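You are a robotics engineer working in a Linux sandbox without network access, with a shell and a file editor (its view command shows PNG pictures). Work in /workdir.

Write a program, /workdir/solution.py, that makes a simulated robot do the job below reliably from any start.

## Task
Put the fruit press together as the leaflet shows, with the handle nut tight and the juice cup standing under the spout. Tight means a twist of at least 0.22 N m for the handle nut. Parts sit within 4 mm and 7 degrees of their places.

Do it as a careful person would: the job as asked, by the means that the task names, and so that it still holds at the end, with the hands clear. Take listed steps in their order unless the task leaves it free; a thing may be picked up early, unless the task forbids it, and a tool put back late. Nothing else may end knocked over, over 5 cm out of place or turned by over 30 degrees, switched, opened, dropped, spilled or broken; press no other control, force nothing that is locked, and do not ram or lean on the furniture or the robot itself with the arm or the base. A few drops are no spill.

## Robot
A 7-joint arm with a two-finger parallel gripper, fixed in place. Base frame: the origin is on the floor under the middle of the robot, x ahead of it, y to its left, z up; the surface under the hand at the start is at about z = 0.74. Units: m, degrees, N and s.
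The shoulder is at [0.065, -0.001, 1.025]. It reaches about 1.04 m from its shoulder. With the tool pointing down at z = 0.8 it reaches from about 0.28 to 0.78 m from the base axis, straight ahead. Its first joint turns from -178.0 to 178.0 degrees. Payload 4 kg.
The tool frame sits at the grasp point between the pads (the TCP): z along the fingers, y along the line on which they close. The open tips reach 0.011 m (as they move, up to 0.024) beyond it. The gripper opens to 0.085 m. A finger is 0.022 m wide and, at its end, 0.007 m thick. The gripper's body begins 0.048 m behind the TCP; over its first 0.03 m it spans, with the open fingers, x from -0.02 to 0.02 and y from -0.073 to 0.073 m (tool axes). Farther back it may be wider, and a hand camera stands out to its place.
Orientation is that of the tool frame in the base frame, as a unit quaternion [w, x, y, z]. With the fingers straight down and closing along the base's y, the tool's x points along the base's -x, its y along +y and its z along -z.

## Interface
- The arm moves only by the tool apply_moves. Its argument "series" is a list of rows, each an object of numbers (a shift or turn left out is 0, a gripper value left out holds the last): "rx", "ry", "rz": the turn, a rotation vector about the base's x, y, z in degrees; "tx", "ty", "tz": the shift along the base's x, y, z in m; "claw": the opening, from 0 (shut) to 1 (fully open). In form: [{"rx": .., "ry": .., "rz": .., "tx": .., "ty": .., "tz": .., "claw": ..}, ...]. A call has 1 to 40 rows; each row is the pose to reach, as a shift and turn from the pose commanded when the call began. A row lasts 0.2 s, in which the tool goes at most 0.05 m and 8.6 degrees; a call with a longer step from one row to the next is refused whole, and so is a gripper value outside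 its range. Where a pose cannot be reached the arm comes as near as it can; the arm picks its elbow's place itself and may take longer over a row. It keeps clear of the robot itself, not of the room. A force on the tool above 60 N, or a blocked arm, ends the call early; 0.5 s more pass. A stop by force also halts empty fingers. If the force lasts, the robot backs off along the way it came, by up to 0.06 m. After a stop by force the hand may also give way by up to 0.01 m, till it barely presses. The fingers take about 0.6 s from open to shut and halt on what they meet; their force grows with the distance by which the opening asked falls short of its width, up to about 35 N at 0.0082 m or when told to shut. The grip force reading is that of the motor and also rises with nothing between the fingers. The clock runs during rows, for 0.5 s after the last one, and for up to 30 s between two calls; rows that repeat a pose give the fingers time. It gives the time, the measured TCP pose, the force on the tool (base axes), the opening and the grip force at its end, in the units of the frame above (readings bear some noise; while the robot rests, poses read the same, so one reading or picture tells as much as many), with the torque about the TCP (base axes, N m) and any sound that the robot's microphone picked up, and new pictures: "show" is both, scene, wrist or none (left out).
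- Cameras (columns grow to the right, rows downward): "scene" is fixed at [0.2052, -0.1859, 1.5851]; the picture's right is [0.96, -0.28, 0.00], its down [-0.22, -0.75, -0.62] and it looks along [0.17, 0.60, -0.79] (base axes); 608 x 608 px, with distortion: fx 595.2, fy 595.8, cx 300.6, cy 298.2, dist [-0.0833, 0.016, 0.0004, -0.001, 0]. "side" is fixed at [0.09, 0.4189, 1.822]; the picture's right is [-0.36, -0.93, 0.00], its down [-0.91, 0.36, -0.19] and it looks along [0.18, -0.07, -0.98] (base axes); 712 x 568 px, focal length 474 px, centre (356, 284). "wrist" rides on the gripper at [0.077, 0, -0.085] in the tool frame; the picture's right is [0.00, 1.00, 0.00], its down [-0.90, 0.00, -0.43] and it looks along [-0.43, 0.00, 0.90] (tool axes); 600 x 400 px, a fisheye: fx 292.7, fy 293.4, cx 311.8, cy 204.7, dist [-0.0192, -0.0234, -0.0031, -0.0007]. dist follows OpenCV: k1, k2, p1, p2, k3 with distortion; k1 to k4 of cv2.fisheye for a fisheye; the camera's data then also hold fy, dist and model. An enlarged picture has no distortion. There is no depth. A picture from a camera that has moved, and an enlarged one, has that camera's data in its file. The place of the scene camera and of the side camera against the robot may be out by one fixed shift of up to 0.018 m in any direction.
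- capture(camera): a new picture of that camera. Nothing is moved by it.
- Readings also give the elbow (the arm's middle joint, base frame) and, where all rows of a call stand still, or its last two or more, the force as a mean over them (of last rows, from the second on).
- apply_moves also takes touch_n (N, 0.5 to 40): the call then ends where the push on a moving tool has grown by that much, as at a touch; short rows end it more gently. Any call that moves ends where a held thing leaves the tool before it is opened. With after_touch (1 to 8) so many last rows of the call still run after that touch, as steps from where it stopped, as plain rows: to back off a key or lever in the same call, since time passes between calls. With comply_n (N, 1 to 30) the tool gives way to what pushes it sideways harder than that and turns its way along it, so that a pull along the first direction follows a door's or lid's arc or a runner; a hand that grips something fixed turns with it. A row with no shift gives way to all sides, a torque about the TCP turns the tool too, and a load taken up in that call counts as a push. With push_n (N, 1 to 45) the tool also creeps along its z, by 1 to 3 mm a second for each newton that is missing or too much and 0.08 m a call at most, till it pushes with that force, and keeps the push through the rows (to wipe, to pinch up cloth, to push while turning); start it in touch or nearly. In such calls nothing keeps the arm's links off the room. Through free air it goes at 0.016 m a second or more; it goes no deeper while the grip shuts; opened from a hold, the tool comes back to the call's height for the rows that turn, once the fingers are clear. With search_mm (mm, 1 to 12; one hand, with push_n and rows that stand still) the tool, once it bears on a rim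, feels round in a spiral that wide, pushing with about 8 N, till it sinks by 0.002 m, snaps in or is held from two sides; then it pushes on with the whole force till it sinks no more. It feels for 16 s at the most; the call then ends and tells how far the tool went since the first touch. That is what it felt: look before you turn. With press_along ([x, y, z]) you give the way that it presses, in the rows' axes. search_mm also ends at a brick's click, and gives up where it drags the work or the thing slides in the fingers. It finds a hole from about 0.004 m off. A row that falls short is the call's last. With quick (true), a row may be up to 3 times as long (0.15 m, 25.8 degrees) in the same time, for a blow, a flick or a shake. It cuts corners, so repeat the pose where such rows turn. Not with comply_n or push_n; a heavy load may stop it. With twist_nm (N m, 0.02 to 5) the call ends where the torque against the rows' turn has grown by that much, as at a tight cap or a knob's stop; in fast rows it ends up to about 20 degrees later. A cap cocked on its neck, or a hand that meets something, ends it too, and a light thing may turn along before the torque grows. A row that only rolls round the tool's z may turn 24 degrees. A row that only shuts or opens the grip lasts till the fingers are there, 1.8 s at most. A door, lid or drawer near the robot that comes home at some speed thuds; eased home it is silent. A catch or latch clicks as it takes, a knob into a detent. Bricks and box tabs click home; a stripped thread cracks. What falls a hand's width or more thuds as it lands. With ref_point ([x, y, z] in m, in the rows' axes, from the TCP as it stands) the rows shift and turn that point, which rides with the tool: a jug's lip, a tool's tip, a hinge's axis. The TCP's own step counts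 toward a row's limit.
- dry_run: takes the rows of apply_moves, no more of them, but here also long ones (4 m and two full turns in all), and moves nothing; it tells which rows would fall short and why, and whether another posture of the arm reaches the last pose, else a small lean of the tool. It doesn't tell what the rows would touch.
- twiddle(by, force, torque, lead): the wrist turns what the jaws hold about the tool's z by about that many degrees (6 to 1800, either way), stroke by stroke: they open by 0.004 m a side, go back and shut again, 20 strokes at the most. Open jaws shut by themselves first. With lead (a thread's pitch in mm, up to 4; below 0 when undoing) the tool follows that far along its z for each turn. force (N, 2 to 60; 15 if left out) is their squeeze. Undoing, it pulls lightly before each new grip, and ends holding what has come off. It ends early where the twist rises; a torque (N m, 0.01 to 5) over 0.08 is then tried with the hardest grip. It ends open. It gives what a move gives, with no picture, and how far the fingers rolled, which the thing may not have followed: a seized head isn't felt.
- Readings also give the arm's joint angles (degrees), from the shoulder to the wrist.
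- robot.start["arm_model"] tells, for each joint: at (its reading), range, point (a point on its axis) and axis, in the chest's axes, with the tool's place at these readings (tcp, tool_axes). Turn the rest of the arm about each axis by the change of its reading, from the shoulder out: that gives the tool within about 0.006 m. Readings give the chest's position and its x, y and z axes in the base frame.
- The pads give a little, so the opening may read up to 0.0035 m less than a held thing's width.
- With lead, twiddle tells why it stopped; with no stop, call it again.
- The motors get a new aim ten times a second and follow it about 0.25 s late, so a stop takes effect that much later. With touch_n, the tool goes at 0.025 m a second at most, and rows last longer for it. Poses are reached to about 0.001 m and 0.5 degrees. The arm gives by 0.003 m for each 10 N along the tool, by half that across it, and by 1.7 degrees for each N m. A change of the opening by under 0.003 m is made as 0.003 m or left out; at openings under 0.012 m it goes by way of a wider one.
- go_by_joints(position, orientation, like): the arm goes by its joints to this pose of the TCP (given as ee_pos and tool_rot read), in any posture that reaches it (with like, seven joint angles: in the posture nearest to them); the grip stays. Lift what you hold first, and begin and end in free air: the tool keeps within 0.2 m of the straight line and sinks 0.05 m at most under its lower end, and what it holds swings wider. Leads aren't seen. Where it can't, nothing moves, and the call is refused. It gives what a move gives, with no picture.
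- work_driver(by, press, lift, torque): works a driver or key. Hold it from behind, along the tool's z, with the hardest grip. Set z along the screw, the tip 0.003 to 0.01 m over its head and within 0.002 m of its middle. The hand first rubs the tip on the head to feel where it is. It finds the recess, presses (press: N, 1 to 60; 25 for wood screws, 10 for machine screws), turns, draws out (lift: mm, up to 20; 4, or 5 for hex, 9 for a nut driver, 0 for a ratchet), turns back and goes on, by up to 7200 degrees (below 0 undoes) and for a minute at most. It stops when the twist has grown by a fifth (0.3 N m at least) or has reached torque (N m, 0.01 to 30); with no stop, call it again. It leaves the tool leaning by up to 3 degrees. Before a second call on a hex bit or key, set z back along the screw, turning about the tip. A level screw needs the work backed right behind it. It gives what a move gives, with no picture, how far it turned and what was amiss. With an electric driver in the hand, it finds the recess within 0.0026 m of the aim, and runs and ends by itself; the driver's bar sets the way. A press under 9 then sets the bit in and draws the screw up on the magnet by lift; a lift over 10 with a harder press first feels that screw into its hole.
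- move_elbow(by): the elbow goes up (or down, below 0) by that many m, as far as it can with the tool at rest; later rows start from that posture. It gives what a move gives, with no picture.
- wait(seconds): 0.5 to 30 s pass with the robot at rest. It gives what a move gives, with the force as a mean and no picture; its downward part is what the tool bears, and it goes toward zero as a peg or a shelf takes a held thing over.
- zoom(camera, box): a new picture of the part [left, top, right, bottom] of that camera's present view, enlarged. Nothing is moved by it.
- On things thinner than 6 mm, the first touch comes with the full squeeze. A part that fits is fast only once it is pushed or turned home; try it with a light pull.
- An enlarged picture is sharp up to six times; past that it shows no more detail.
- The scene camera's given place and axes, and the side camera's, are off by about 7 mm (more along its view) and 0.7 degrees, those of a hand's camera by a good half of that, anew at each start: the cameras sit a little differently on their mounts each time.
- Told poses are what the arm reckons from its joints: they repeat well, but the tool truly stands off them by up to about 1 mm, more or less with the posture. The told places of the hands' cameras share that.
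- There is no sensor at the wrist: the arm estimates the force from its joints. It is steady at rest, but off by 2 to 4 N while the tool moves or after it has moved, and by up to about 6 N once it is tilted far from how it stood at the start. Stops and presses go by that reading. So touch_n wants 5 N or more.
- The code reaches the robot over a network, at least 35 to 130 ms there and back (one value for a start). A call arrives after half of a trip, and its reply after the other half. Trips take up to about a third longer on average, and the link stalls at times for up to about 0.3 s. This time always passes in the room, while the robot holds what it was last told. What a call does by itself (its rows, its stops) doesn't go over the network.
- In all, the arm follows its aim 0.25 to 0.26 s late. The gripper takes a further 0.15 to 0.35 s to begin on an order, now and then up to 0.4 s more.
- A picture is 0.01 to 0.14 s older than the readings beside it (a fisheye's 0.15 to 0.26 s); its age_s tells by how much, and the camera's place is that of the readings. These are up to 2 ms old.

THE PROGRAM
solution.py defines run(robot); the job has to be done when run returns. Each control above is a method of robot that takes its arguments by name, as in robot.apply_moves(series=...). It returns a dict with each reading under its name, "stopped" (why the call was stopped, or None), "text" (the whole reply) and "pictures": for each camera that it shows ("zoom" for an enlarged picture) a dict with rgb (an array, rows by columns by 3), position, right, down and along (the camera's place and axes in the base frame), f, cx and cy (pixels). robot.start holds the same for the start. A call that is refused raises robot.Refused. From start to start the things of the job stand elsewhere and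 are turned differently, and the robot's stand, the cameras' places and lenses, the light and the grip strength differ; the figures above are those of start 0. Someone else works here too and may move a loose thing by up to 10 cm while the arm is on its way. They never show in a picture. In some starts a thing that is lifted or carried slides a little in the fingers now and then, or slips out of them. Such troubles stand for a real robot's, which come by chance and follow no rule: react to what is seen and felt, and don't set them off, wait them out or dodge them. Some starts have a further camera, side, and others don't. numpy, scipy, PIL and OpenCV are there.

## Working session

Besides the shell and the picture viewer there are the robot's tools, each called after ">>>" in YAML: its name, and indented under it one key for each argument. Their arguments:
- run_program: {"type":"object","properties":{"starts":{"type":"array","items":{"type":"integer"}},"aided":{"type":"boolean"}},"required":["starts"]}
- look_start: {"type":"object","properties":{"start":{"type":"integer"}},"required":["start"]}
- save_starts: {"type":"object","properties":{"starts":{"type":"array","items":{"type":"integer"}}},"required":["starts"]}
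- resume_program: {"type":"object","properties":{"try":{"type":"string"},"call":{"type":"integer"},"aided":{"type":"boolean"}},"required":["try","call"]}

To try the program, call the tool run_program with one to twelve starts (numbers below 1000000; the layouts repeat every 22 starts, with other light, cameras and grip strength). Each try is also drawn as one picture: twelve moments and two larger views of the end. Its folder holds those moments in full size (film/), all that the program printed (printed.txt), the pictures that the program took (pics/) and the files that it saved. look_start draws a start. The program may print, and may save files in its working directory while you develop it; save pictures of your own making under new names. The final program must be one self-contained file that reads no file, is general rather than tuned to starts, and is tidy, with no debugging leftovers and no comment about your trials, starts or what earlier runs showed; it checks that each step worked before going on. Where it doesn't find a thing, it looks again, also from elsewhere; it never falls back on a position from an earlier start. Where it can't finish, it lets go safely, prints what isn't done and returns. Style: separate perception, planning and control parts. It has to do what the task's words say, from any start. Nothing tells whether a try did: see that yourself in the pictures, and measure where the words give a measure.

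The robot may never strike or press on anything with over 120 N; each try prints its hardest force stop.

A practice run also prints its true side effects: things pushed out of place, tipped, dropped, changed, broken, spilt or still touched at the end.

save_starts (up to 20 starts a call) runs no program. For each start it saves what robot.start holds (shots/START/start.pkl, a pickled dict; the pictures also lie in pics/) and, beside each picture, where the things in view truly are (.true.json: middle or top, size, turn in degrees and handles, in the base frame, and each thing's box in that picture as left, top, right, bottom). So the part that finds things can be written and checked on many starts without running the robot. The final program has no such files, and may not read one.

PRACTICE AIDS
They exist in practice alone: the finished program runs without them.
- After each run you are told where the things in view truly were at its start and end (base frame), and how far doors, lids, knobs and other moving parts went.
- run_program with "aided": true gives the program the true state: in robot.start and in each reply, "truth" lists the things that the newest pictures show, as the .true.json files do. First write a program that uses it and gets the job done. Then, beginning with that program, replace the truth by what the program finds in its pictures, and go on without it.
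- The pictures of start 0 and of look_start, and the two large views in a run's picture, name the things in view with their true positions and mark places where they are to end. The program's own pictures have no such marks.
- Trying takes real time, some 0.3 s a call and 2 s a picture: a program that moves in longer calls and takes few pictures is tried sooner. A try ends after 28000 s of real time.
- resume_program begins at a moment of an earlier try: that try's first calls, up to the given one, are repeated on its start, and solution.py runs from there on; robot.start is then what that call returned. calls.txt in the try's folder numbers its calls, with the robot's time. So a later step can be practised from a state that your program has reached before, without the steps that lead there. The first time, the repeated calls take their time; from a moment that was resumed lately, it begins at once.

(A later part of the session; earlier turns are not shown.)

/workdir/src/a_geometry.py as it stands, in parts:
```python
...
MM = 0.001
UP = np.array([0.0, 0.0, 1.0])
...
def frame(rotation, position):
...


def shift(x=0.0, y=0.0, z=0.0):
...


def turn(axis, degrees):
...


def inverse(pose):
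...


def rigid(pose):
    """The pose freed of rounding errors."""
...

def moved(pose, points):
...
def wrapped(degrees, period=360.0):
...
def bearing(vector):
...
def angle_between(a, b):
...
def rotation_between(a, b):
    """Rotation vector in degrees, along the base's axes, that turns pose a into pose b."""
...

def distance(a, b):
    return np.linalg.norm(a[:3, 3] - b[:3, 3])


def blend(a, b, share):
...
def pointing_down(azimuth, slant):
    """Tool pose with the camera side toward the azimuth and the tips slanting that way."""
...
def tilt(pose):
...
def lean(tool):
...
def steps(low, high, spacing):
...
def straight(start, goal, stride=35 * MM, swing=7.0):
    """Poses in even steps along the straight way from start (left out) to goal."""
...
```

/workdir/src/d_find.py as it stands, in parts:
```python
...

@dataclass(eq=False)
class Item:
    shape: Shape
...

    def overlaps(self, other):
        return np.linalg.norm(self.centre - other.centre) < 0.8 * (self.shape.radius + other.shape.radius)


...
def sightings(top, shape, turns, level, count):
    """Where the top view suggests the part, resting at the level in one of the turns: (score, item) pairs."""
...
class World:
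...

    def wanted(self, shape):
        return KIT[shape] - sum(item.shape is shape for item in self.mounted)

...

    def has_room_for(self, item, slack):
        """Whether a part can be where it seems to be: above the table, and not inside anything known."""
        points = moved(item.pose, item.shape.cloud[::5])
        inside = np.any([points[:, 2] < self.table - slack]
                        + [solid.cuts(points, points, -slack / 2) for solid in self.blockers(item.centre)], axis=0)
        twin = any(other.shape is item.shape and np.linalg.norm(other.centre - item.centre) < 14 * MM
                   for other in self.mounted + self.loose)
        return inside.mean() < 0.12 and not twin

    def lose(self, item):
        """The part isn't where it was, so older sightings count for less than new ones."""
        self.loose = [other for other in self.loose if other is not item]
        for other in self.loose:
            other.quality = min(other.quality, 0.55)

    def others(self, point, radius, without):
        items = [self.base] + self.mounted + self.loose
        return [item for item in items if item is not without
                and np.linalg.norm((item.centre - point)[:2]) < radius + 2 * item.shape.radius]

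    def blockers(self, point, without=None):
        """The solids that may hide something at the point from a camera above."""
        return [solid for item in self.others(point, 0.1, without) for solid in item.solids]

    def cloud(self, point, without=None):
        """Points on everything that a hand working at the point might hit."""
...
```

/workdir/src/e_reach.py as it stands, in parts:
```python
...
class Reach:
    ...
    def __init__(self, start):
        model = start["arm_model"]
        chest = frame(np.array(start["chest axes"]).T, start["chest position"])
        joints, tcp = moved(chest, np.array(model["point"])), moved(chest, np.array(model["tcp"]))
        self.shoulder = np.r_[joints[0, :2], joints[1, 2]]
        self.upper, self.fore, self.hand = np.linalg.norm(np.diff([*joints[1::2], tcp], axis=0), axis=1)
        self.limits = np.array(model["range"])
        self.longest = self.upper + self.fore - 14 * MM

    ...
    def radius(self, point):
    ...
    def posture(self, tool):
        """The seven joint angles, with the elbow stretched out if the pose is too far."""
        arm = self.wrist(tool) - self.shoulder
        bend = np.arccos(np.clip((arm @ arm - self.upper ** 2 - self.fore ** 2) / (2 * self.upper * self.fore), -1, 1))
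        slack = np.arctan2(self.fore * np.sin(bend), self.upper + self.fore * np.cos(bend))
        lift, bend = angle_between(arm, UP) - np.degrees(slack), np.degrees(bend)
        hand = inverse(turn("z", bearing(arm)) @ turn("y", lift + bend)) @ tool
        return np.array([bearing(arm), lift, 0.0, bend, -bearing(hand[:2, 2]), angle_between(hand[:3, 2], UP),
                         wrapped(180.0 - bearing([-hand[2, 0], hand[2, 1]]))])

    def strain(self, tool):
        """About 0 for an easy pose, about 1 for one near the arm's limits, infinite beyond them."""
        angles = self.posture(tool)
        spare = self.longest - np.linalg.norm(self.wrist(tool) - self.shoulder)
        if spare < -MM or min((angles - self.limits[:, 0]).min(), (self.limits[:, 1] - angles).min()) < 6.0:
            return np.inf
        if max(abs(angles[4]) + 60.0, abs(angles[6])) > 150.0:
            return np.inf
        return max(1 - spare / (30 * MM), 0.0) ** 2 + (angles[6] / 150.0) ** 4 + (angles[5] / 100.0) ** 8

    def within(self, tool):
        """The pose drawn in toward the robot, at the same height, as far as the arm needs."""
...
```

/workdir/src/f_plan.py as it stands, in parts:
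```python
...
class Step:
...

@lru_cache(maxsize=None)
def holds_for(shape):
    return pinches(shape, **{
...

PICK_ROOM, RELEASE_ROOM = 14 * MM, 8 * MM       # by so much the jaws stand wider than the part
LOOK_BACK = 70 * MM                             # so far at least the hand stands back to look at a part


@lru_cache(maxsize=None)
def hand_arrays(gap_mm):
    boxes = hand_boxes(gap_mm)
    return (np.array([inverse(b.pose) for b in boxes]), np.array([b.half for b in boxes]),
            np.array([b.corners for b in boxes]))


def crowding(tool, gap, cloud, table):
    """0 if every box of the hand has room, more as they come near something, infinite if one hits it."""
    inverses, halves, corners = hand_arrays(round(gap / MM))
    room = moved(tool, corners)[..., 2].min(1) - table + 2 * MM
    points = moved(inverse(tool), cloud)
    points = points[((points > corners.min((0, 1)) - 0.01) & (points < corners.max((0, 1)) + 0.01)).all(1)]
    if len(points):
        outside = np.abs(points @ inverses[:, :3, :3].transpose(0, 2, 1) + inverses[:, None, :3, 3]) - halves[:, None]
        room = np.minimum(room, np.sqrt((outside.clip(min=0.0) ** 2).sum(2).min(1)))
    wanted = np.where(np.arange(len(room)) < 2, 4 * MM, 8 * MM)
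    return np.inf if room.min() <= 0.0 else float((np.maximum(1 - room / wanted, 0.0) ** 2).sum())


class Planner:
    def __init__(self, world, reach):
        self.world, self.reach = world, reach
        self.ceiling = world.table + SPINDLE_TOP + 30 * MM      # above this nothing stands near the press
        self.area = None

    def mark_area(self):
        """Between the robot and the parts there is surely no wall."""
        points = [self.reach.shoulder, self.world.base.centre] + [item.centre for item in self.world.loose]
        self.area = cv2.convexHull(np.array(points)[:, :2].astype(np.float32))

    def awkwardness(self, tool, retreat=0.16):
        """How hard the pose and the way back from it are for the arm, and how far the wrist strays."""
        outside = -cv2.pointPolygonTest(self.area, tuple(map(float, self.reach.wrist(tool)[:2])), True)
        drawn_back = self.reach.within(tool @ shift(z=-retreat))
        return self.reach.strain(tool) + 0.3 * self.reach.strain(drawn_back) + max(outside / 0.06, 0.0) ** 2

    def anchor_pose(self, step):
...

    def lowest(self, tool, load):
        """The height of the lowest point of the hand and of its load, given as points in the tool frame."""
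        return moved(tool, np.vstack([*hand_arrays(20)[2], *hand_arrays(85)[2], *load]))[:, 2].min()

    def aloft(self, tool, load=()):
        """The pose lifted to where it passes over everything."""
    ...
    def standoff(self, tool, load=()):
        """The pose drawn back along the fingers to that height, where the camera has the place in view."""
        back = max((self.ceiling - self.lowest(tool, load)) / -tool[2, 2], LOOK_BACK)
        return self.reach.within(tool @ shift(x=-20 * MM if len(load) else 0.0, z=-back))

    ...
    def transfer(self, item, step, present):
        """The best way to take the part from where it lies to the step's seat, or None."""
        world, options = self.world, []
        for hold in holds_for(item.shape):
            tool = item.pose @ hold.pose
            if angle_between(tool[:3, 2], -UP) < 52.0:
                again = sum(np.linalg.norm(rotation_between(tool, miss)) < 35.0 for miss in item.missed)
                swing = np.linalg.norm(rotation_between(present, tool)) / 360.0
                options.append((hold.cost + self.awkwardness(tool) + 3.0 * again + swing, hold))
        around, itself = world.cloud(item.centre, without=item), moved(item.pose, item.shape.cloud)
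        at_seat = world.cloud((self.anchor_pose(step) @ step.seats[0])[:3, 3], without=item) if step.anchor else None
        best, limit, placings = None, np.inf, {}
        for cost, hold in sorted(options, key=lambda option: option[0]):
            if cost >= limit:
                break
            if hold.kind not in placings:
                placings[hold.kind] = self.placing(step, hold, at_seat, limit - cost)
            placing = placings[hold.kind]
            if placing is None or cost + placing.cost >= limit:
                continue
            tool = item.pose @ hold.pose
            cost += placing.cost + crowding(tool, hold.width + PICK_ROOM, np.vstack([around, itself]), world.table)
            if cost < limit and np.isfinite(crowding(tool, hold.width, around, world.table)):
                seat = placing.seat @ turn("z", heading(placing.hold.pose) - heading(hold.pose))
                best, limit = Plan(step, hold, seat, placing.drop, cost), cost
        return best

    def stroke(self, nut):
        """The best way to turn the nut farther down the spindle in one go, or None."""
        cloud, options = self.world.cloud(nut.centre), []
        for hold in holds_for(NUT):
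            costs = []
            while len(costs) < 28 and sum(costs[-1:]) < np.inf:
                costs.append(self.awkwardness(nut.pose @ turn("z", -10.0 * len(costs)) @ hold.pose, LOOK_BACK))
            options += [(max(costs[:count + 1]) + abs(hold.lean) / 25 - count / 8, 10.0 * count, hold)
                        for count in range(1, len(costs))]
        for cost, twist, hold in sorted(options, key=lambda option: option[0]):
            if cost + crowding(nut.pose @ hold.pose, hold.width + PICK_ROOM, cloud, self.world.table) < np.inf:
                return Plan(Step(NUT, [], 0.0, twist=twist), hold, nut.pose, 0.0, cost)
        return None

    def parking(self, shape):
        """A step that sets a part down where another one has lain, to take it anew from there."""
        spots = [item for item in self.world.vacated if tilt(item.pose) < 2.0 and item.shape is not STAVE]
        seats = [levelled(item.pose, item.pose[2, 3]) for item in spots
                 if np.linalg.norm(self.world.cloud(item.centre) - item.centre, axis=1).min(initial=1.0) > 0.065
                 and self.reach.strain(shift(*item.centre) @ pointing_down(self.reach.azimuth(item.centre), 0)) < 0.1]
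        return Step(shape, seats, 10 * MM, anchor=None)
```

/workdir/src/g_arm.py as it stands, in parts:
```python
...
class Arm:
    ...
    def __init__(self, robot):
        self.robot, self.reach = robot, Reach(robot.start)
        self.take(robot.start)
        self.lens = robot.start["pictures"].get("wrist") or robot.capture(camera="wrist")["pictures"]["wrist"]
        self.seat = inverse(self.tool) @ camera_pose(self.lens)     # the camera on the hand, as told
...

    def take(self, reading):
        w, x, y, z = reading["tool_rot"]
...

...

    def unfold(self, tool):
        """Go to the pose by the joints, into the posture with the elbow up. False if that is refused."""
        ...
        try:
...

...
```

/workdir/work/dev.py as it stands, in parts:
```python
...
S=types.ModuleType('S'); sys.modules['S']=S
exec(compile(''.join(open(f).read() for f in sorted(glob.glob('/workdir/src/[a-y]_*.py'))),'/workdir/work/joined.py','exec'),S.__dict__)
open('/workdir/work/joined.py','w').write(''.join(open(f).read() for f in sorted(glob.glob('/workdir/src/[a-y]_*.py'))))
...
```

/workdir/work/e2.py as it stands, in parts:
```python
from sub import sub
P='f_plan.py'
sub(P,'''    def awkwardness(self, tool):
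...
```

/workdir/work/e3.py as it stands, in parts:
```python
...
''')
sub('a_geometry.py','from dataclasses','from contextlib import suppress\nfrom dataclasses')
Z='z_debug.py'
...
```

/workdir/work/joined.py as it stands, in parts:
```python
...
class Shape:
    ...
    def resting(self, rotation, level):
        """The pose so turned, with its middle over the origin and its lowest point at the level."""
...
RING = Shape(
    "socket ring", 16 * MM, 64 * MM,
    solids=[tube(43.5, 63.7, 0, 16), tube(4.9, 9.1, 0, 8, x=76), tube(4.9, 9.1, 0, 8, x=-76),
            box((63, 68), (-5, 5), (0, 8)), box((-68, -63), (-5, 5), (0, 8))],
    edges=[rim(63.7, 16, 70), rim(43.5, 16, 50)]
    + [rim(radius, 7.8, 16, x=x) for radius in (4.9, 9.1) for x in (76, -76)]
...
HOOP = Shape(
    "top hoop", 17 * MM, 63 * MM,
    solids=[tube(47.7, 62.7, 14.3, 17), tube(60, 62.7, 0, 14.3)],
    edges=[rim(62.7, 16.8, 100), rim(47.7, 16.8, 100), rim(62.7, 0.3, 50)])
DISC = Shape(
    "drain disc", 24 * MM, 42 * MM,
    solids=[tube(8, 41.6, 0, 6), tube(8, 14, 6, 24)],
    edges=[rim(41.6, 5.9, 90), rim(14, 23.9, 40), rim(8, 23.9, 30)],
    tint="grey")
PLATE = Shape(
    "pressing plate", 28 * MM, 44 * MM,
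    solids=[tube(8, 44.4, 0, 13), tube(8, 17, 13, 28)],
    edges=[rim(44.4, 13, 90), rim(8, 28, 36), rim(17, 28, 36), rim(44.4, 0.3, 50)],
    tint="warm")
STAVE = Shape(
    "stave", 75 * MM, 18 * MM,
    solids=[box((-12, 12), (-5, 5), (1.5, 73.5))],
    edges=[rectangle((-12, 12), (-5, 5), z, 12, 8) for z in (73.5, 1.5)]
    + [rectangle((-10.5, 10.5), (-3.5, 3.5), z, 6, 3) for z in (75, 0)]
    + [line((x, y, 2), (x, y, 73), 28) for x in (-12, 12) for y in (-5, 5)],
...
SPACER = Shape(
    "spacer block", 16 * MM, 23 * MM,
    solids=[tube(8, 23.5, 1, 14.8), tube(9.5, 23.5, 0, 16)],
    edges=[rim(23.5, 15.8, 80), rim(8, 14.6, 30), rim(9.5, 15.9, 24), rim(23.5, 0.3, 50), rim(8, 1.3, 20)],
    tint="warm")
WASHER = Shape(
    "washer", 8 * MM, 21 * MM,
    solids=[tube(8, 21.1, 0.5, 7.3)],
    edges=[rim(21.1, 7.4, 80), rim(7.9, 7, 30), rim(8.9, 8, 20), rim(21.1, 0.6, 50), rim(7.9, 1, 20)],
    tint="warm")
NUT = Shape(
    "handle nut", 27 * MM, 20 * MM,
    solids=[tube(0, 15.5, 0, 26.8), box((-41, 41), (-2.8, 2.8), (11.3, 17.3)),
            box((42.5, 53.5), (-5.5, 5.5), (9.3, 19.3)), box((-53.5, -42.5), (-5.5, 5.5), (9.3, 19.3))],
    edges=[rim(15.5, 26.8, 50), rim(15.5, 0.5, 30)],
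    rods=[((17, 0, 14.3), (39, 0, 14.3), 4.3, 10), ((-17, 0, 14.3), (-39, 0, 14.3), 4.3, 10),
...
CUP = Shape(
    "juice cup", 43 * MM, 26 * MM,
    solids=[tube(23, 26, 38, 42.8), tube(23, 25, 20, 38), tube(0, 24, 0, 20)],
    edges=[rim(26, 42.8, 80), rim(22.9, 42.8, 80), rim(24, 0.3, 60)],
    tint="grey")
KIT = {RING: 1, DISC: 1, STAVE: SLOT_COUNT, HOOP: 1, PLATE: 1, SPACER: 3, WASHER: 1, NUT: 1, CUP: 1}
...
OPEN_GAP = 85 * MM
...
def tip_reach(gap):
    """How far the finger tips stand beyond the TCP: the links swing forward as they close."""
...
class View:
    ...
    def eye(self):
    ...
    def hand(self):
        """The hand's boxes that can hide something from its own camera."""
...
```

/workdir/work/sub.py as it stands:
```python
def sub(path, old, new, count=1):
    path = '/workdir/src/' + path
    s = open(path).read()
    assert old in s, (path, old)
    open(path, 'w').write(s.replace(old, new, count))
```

```bash
cd /workdir/work; python3 - <<'E'
from sub import sub
import re
# ---------------- world
sub('d_find.py','''    def overlaps(self, other):''','''    def descriptions(self):
        """Its pose and, for a stave that lies, the same with the other end as the top."""
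        end_for_end = self.pose @ shift(z=self.shape.height) @ turn("y", 180.0)
        return [self.pose, end_for_end] if self.shape is STAVE and tilt(self.pose) > 30.0 else [self.pose]

    def overlaps(self, other):''')
s=open('/workdir/src/d_find.py').read()
a=s.index('    def wanted(self'); b=s.index('    def has_room_for')
s=s[:a]+'''    def loose_parts(self, shape):
        return [item for item in self.loose if item.shape is shape]

    def merge(self, found):
        """Take in sightings. Where they clash, or there are too many of a kind, the more credible stay."""
        candidates, self.loose = self.loose + found, []
        for item in sorted(candidates, key=lambda item: -item.quality):
            taken = any(item.overlaps(other) for other in self.loose)
            if not taken and len(self.loose_parts(item.shape)) < KIT[item.shape]:
                self.loose.append(item)

'''+s[b:]
a=s.index('    def lose(self'); b=s.index('    def blockers(self')
s=s[:a]+'''    def others(self, point, radius, without):
        items = [item for item in [self.base] + self.mounted + self.loose
                 if np.linalg.norm((item.centre - point)[:2]) < radius + 2 * item.shape.radius]
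        return [item for item in items if without is None or not np.allclose(item.centre, without.centre)]

'''+s[b:]
open('/workdir/src/d_find.py','w').write(s)

# ---------------- reach
sub('e_reach.py','self.longest = self.upper + self.fore - 14 * MM','self.longest = self.upper + self.fore - 14 * MM      # from shoulder to wrist, with a slight bend left')
sub('e_reach.py','''        return np.array([bearing(arm), lift, 0.0, bend, -bearing(hand[:2, 2]), angle_between(hand[:3, 2], UP),
                         wrapped(180.0 - bearing([-hand[2, 0], hand[2, 1]]))])
''','''        roll, pitch, spin = -bearing(hand[:2, 2]), tilt(hand), 180.0 - bearing([-hand[2, 0], hand[2, 1]])
        if abs(roll) > 90.0:
            roll, pitch, spin = roll + 180.0, -pitch, spin + 180.0
        return np.array([bearing(arm), lift, 0.0, bend, wrapped(roll), pitch, wrapped(spin)])
''')
sub('e_reach.py','''        if spare < -MM or min((angles - self.limits[:, 0]).min(), (self.limits[:, 1] - angles).min()) < 6.0:
            return np.inf
        if max(abs(angles[4]) + 60.0, abs(angles[6])) > 150.0:
            return np.inf
        return max(1 - spare / (30 * MM), 0.0) ** 2 + (angles[6] / 150.0) ** 4 + (angles[5] / 100.0) ** 8
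''','''        leeway = min((angles - self.limits[:, 0]).min(), (self.limits[:, 1] - angles).min())
        if spare < -10 * MM or leeway < 6.0 or abs(angles[6]) > 150.0:
            return np.inf
        stretch = max(1 - spare / (30 * MM), 0.0) ** 2 + max(-spare / (5 * MM), 0.0)
        return stretch + (angles[6] / 150.0) ** 4 + (angles[5] / 100.0) ** 8 + 2.0 * (angles[5] < 0.0)
''')

# ---------------- plan
s=open('/workdir/src/f_plan.py').read()
a=s.index('@dataclass(eq=False)\nclass Hold'); b=s.index('@lru_cache(maxsize=None)\ndef hand_arrays')
s=s[:a]+'''PICK_ROOM, RELEASE_ROOM = 14 * MM, 8 * MM       # by so much the jaws stand wider than the part
LOOK_BACK = 70 * MM                             # so far at least the hand stands back to look at a part
LEANS = (0, 10, 20, 27, 35, 45, -15, -25, -33)  # of the tool, toward its camera side
GREATEST_LEAN = 57.0


@dataclass(eq=False)
class Hold:
    pose: np.ndarray        # the tool in the part's frame
    width: float
    depth: float            # how far the pads reach down over the part
    grounded: bool          # whether the tips go right down to what the part lies on
    cost: float
    kind: object            # the same for holds that differ only by a turn of a round part

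    @property
    def opening(self):
        return min(self.width + PICK_ROOM, OPEN_GAP)


def pinches(shape, width, lows, azimuths=range(0, 360, 15), offset=0.0, leans=LEANS, rest=np.eye(4), cost=0.0):
    """Holds on two upright faces of a part in its rest pose. The tips come down to the lows; measures in mm.

    The tool leans about the line on which the fingers close, so that the pads lie flat. Each hold
    has the middle of the pads' overlap with the part on the line that they squeeze.
    """
    height, holds = moved(rest, shape.hull)[:, 2].max(), []
    pad = np.stack(np.meshgrid(steps(-11, 11, 1), 0, steps(-37, 0, 1)), -1).reshape(-1, 3) * MM
    pad[:, 2] += tip_reach(width * MM)
    for slant, low, side in product(leans, lows, {offset, -offset}):
        points = moved(pointing_down(0.0, slant), pad)
        lift = low * MM - points[:, 2].min()
        touching = points[points[:, 2] + lift <= height + MM]
        pose = shift(-touching[:, 0].mean(), side * MM, lift) @ pointing_down(0.0, slant)
        hold = Hold(pose, width * MM, height - low * MM, low < 1.5,
                    cost + (slant / 35) ** 2 + (slant < 0) + 135 / len(touching), object())
        holds += [replace(hold, pose=inverse(rest) @ turn("z", azimuth) @ pose, kind=object() if shape.period else hold.kind)
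                  for azimuth in azimuths]
    return holds


def stave_holds():
    """Over the top by the faces or by the edges; for one that lies, from the side or by the ends."""
    holds = pinches(STAVE, 10, [48, 54, 60, 66], [0, 180]) + pinches(STAVE, 24, [54, 60, 66], [90, 270], cost=1.0)
    for roll, width, low in ((0, 10, 6), (90, 24, 1.3), (180, 10, 6), (270, 24, 1.3)):
        rest = STAVE.resting(turn("y", -90.0) @ turn("z", roll), 0.0)
        for along in (0.0, 25 * MM):
            holds += pinches(STAVE, width, [low], [0, 180], leans=(0, 25, 38, 45, 52, -25, -35, -40),
                             rest=shift(x=along) @ rest, cost=2.0 if along else 3.0)
        holds += pinches(STAVE, 73, [low], [90, 270], leans=(0, 20, 35, 45, -25), rest=rest, cost=4.0)
    return holds


@lru_cache(maxsize=None)
def holds_for(shape):
    return stave_holds() if shape is STAVE else pinches(shape, **{
        RING: dict(width=21.6, lows=[2], offset=52.9),
        HOOP: dict(width=16.3, lows=[3, 6], offset=54.55),
        DISC: dict(width=28, lows=[7.5, 11]),
        PLATE: dict(width=34, lows=[14.5, 18, 21]),
        SPACER: dict(width=47, lows=[2.5, 6, 9]),
        WASHER: dict(width=42, lows=[1.3]),
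        NUT: dict(width=30.4, lows=[6], azimuths=[-30, -15, 0, 15, 30, 150, 165, 180, 195, 210]),
        CUP: dict(width=51.5, lows=[20, 28]),
    }[shape])


@dataclass
class Plan:
    step: Step
    hold: Hold
    seat: np.ndarray        # in the anchor's frame, turned the way that the part will end
    drop: float
    cost: float


'''+s[b:]
open('/workdir/src/f_plan.py','w').write(s)
sub('f_plan.py','''        outside = -cv2.pointPolygonTest''','''        if lean(tool) > GREATEST_LEAN:
            return np.inf
        outside = -cv2.pointPolygonTest''')
sub('f_plan.py','''        return self.reach.strain(tool) + 0.3 * self.reach.strain(drawn_back) + max(outside / 0.06, 0.0) ** 2
''','''        return (self.reach.strain(tool) + 0.3 * self.reach.strain(drawn_back)
                + max(outside / 0.06, 0.0) ** 2 + max(lean(tool) - 45.0, 0.0) / 6)
''')
sub('f_plan.py','''    def lowest(self, tool, load):''','''    def next_step(self, to_do):
        """The leaflet's next step. The staves go in from the far side, which needs the most room."""
        if to_do[0].shape is not STAVE:
            return to_do[0]
        return max((step for step in to_do if step.shape is STAVE),
                   key=lambda step: self.reach.radius((self.anchor_pose(step) @ step.seats[0])[:3, 3]))

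    def lowest(self, tool, load):''')
sub('f_plan.py','''        return self.reach.within(tool @ shift(x=-20 * MM if len(load) else 0.0, z=-back))''','''        back = min(back, 0.115 / (np.sin(np.radians(lean(tool))) + 0.01))
        return self.aloft(tool @ shift(x=-20 * MM if len(load) else 0.0, z=-back), load)''')
sub('f_plan.py','''            if angle_between(tool[:3, 2], -UP) < 52.0:''','''            if lean(tool) < GREATEST_LEAN:''')
sub('f_plan.py','crowding(tool, hold.width + PICK_ROOM, np.vstack','crowding(tool, hold.opening, np.vstack')
sub('f_plan.py','abs(hold.lean) / 25','lean(hold.pose) / 25')
sub('f_plan.py','crowding(nut.pose @ hold.pose, hold.width + PICK_ROOM, cloud','crowding(nut.pose @ hold.pose, hold.opening, cloud')
s=open('/workdir/src/f_plan.py').read()
a=s.index('    def parking(self')
s=s[:a]+'''    def parkings(self, shape):
        """Steps that set a part down where another has lain, to take it anew: upright, or else lying."""
        world, room = self.world, max(shape.radius, shape.height / 2) + 12 * MM
        spots = [shift(*item.pose[:3, 3]) for item in world.vacated
                 if item.shape is not STAVE and tilt(item.pose) < 2.0 and item.pose[2, 3] < world.table + 11 * MM
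                 and np.linalg.norm(world.cloud(item.centre) - item.centre, axis=1).min(initial=1.0) > room]
        lying = [spot @ shape.resting(turn("z", yaw) @ turn("y", 90.0) @ turn("z", roll), 0.0)
                 for spot, yaw, roll in product(spots, range(0, 360, 20), (0, 90)) if shape is STAVE]
        return [Step(shape, spots, 10 * MM, anchor=None), Step(shape, lying, 10 * MM, anchor=None, spin=False)]
'''
open('/workdir/src/f_plan.py','w').write(s)

# ---------------- arm
sub('g_arm.py','''        self.take(robot.start)
''','''        self.aim, self.samples = None, 0        # the pose last commanded, and the readings behind that estimate
        self.take(robot.start)
''')
s=open('/workdir/src/g_arm.py').read()
a=s.index('    def take(self'); b=s.index('    def unfold(')
s=s[:a]+'''    def take(self, reading, aim=None):
        """Note a reading, taken after going to the aim. Returns why the call stopped early, if it did."""
        w, x, y, z = reading["tool_rot"]
        self.tool = frame(Rotation.from_quat([x, y, z, w]).as_matrix(), reading["ee_pos"])
        self.gap, self.joints = reading["finger_gap"], np.array(reading["joint angles"])
        stopped = reading.get("stopped")
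        # Rows count from the commanded pose, which isn't told. The readings scatter round it.
        if aim is None or stopped or distance(aim, self.tool) > 2.5 * MM or turn_between(aim, self.tool) > 1.2:
            aim, self.samples = self.tool, 0
        self.samples += 1
        self.aim = rigid(blend(aim, self.tool, max(1 / self.samples, 0.12)))
        return stopped

    def follow(self, poses, gap=None, **options):
        """Take the tool through the poses, a row each if they lie close. Returns why it stopped early, if it did."""
        poses = [pose for a, b in zip([self.aim, *poses], poses) for pose in straight(a, b, 46 * MM, 8.2)]
        while poses:
            rows = []
            while poses and len(rows) < 40 and turn_between(self.aim, poses[0]) < 160.0:
                pose = poses.pop(0)
                values = np.r_[pose[:3, 3] - self.aim[:3, 3], rotation_between(self.aim, pose)]
                rows.append(dict(zip(("tx", "ty", "tz", "rx", "ry", "rz"), map(float, values))))
            if gap is not None:
                rows[0]["claw"] = float(np.clip(gap / OPEN_GAP, 0.0, 1.0))
            stopped = self.take(self.robot.apply_moves(series=rows, **options), pose)
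            if stopped:
                return stopped
            poses = straight(self.aim, poses[0], 46 * MM, 8.2) + poses[1:] if poses else []
        return None

    def set_gap(self, gap):
        return self.follow([self.aim] * 2, gap)

    def feel_for_hole(self, force, width):
        """Press down and feel round in a spiral till what is held sinks."""
        self.take(self.robot.apply_moves(series=[{"tz": 0.0}] * 2, push_n=force, search_mm=width / MM,
                                         press_along=[0.0, 0.0, -1.0]))

'''+s[b:]
open('/workdir/src/g_arm.py','w').write(s)
sub('a_geometry.py','''def distance(a, b):''','''def turn_between(a, b):
    return np.linalg.norm(rotation_between(a, b))


def distance(a, b):''')
import glob
for f in glob.glob('/workdir/src/[a-y]_*.py'):
    s=open(f).read()
    s=re.sub(r'np\.linalg\.norm\(rotation_between\(((?:[^()]|\([^()]*\))*)\)\)',r'turn_between(\1)',s)
    s=s.replace('def turn_between(a, b):\n    return turn_between(a, b)','def turn_between(a, b):\n    return np.linalg.norm(rotation_between(a, b))')
    open(f,'w').write(s)
E
grep -n "turn_between\|rotation_between" ../src/[a-y]*.py | cut -c1-170
```

```text
../src/a_geometry.py:83:def rotation_between(a, b):
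../src/a_geometry.py:88:def turn_between(a, b):
../src/a_geometry.py:89:    return np.linalg.norm(rotation_between(a, b))
../src/a_geometry.py:97:    rotation = cv2.Rodrigues(np.radians(rotation_between(a, b)) * share)[0]
../src/a_geometry.py:145:    count = int(max(distance(start, goal) / stride, turn_between(start, goal) / swing)) + 1
../src/e_reach.py:72:        effort = np.cumsum([max(distance(a, b) / (35 * MM), turn_between(a, b) / 7.0)
../src/f_plan.py:207:                again = sum(turn_between(tool, miss) < 35.0 for miss in item.missed)
../src/f_plan.py:208:                swing = turn_between(present, tool) / 360.0
../src/g_arm.py:25:        if aim is None or stopped or distance(aim, self.tool) > 2.5 * MM or turn_between(aim, self.tool) > 1.2:
../src/g_arm.py:36:            while poses and len(rows) < 40 and turn_between(self.aim, poses[0]) < 160.0:
../src/g_arm.py:38:                values = np.r_[pose[:3, 3] - self.aim[:3, 3], rotation_between(self.aim, pose)]
../src/h_task.py:235:        if turn_between(arm.tool, grip) > 10.0:
../src/h_task.py:307:            if distance(planned, now) > 3 * MM or turn_between(planned, now) > 3.0:
../src/h_task.py:309:            if view is None or turn_between(self.arm.tool, self.tool_over_seat()) > 20.0:
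../src/h_task.py:398:        nut.pose = min(poses, key=lambda pose: turn_between(pose @ hold, self.arm.tool))
```

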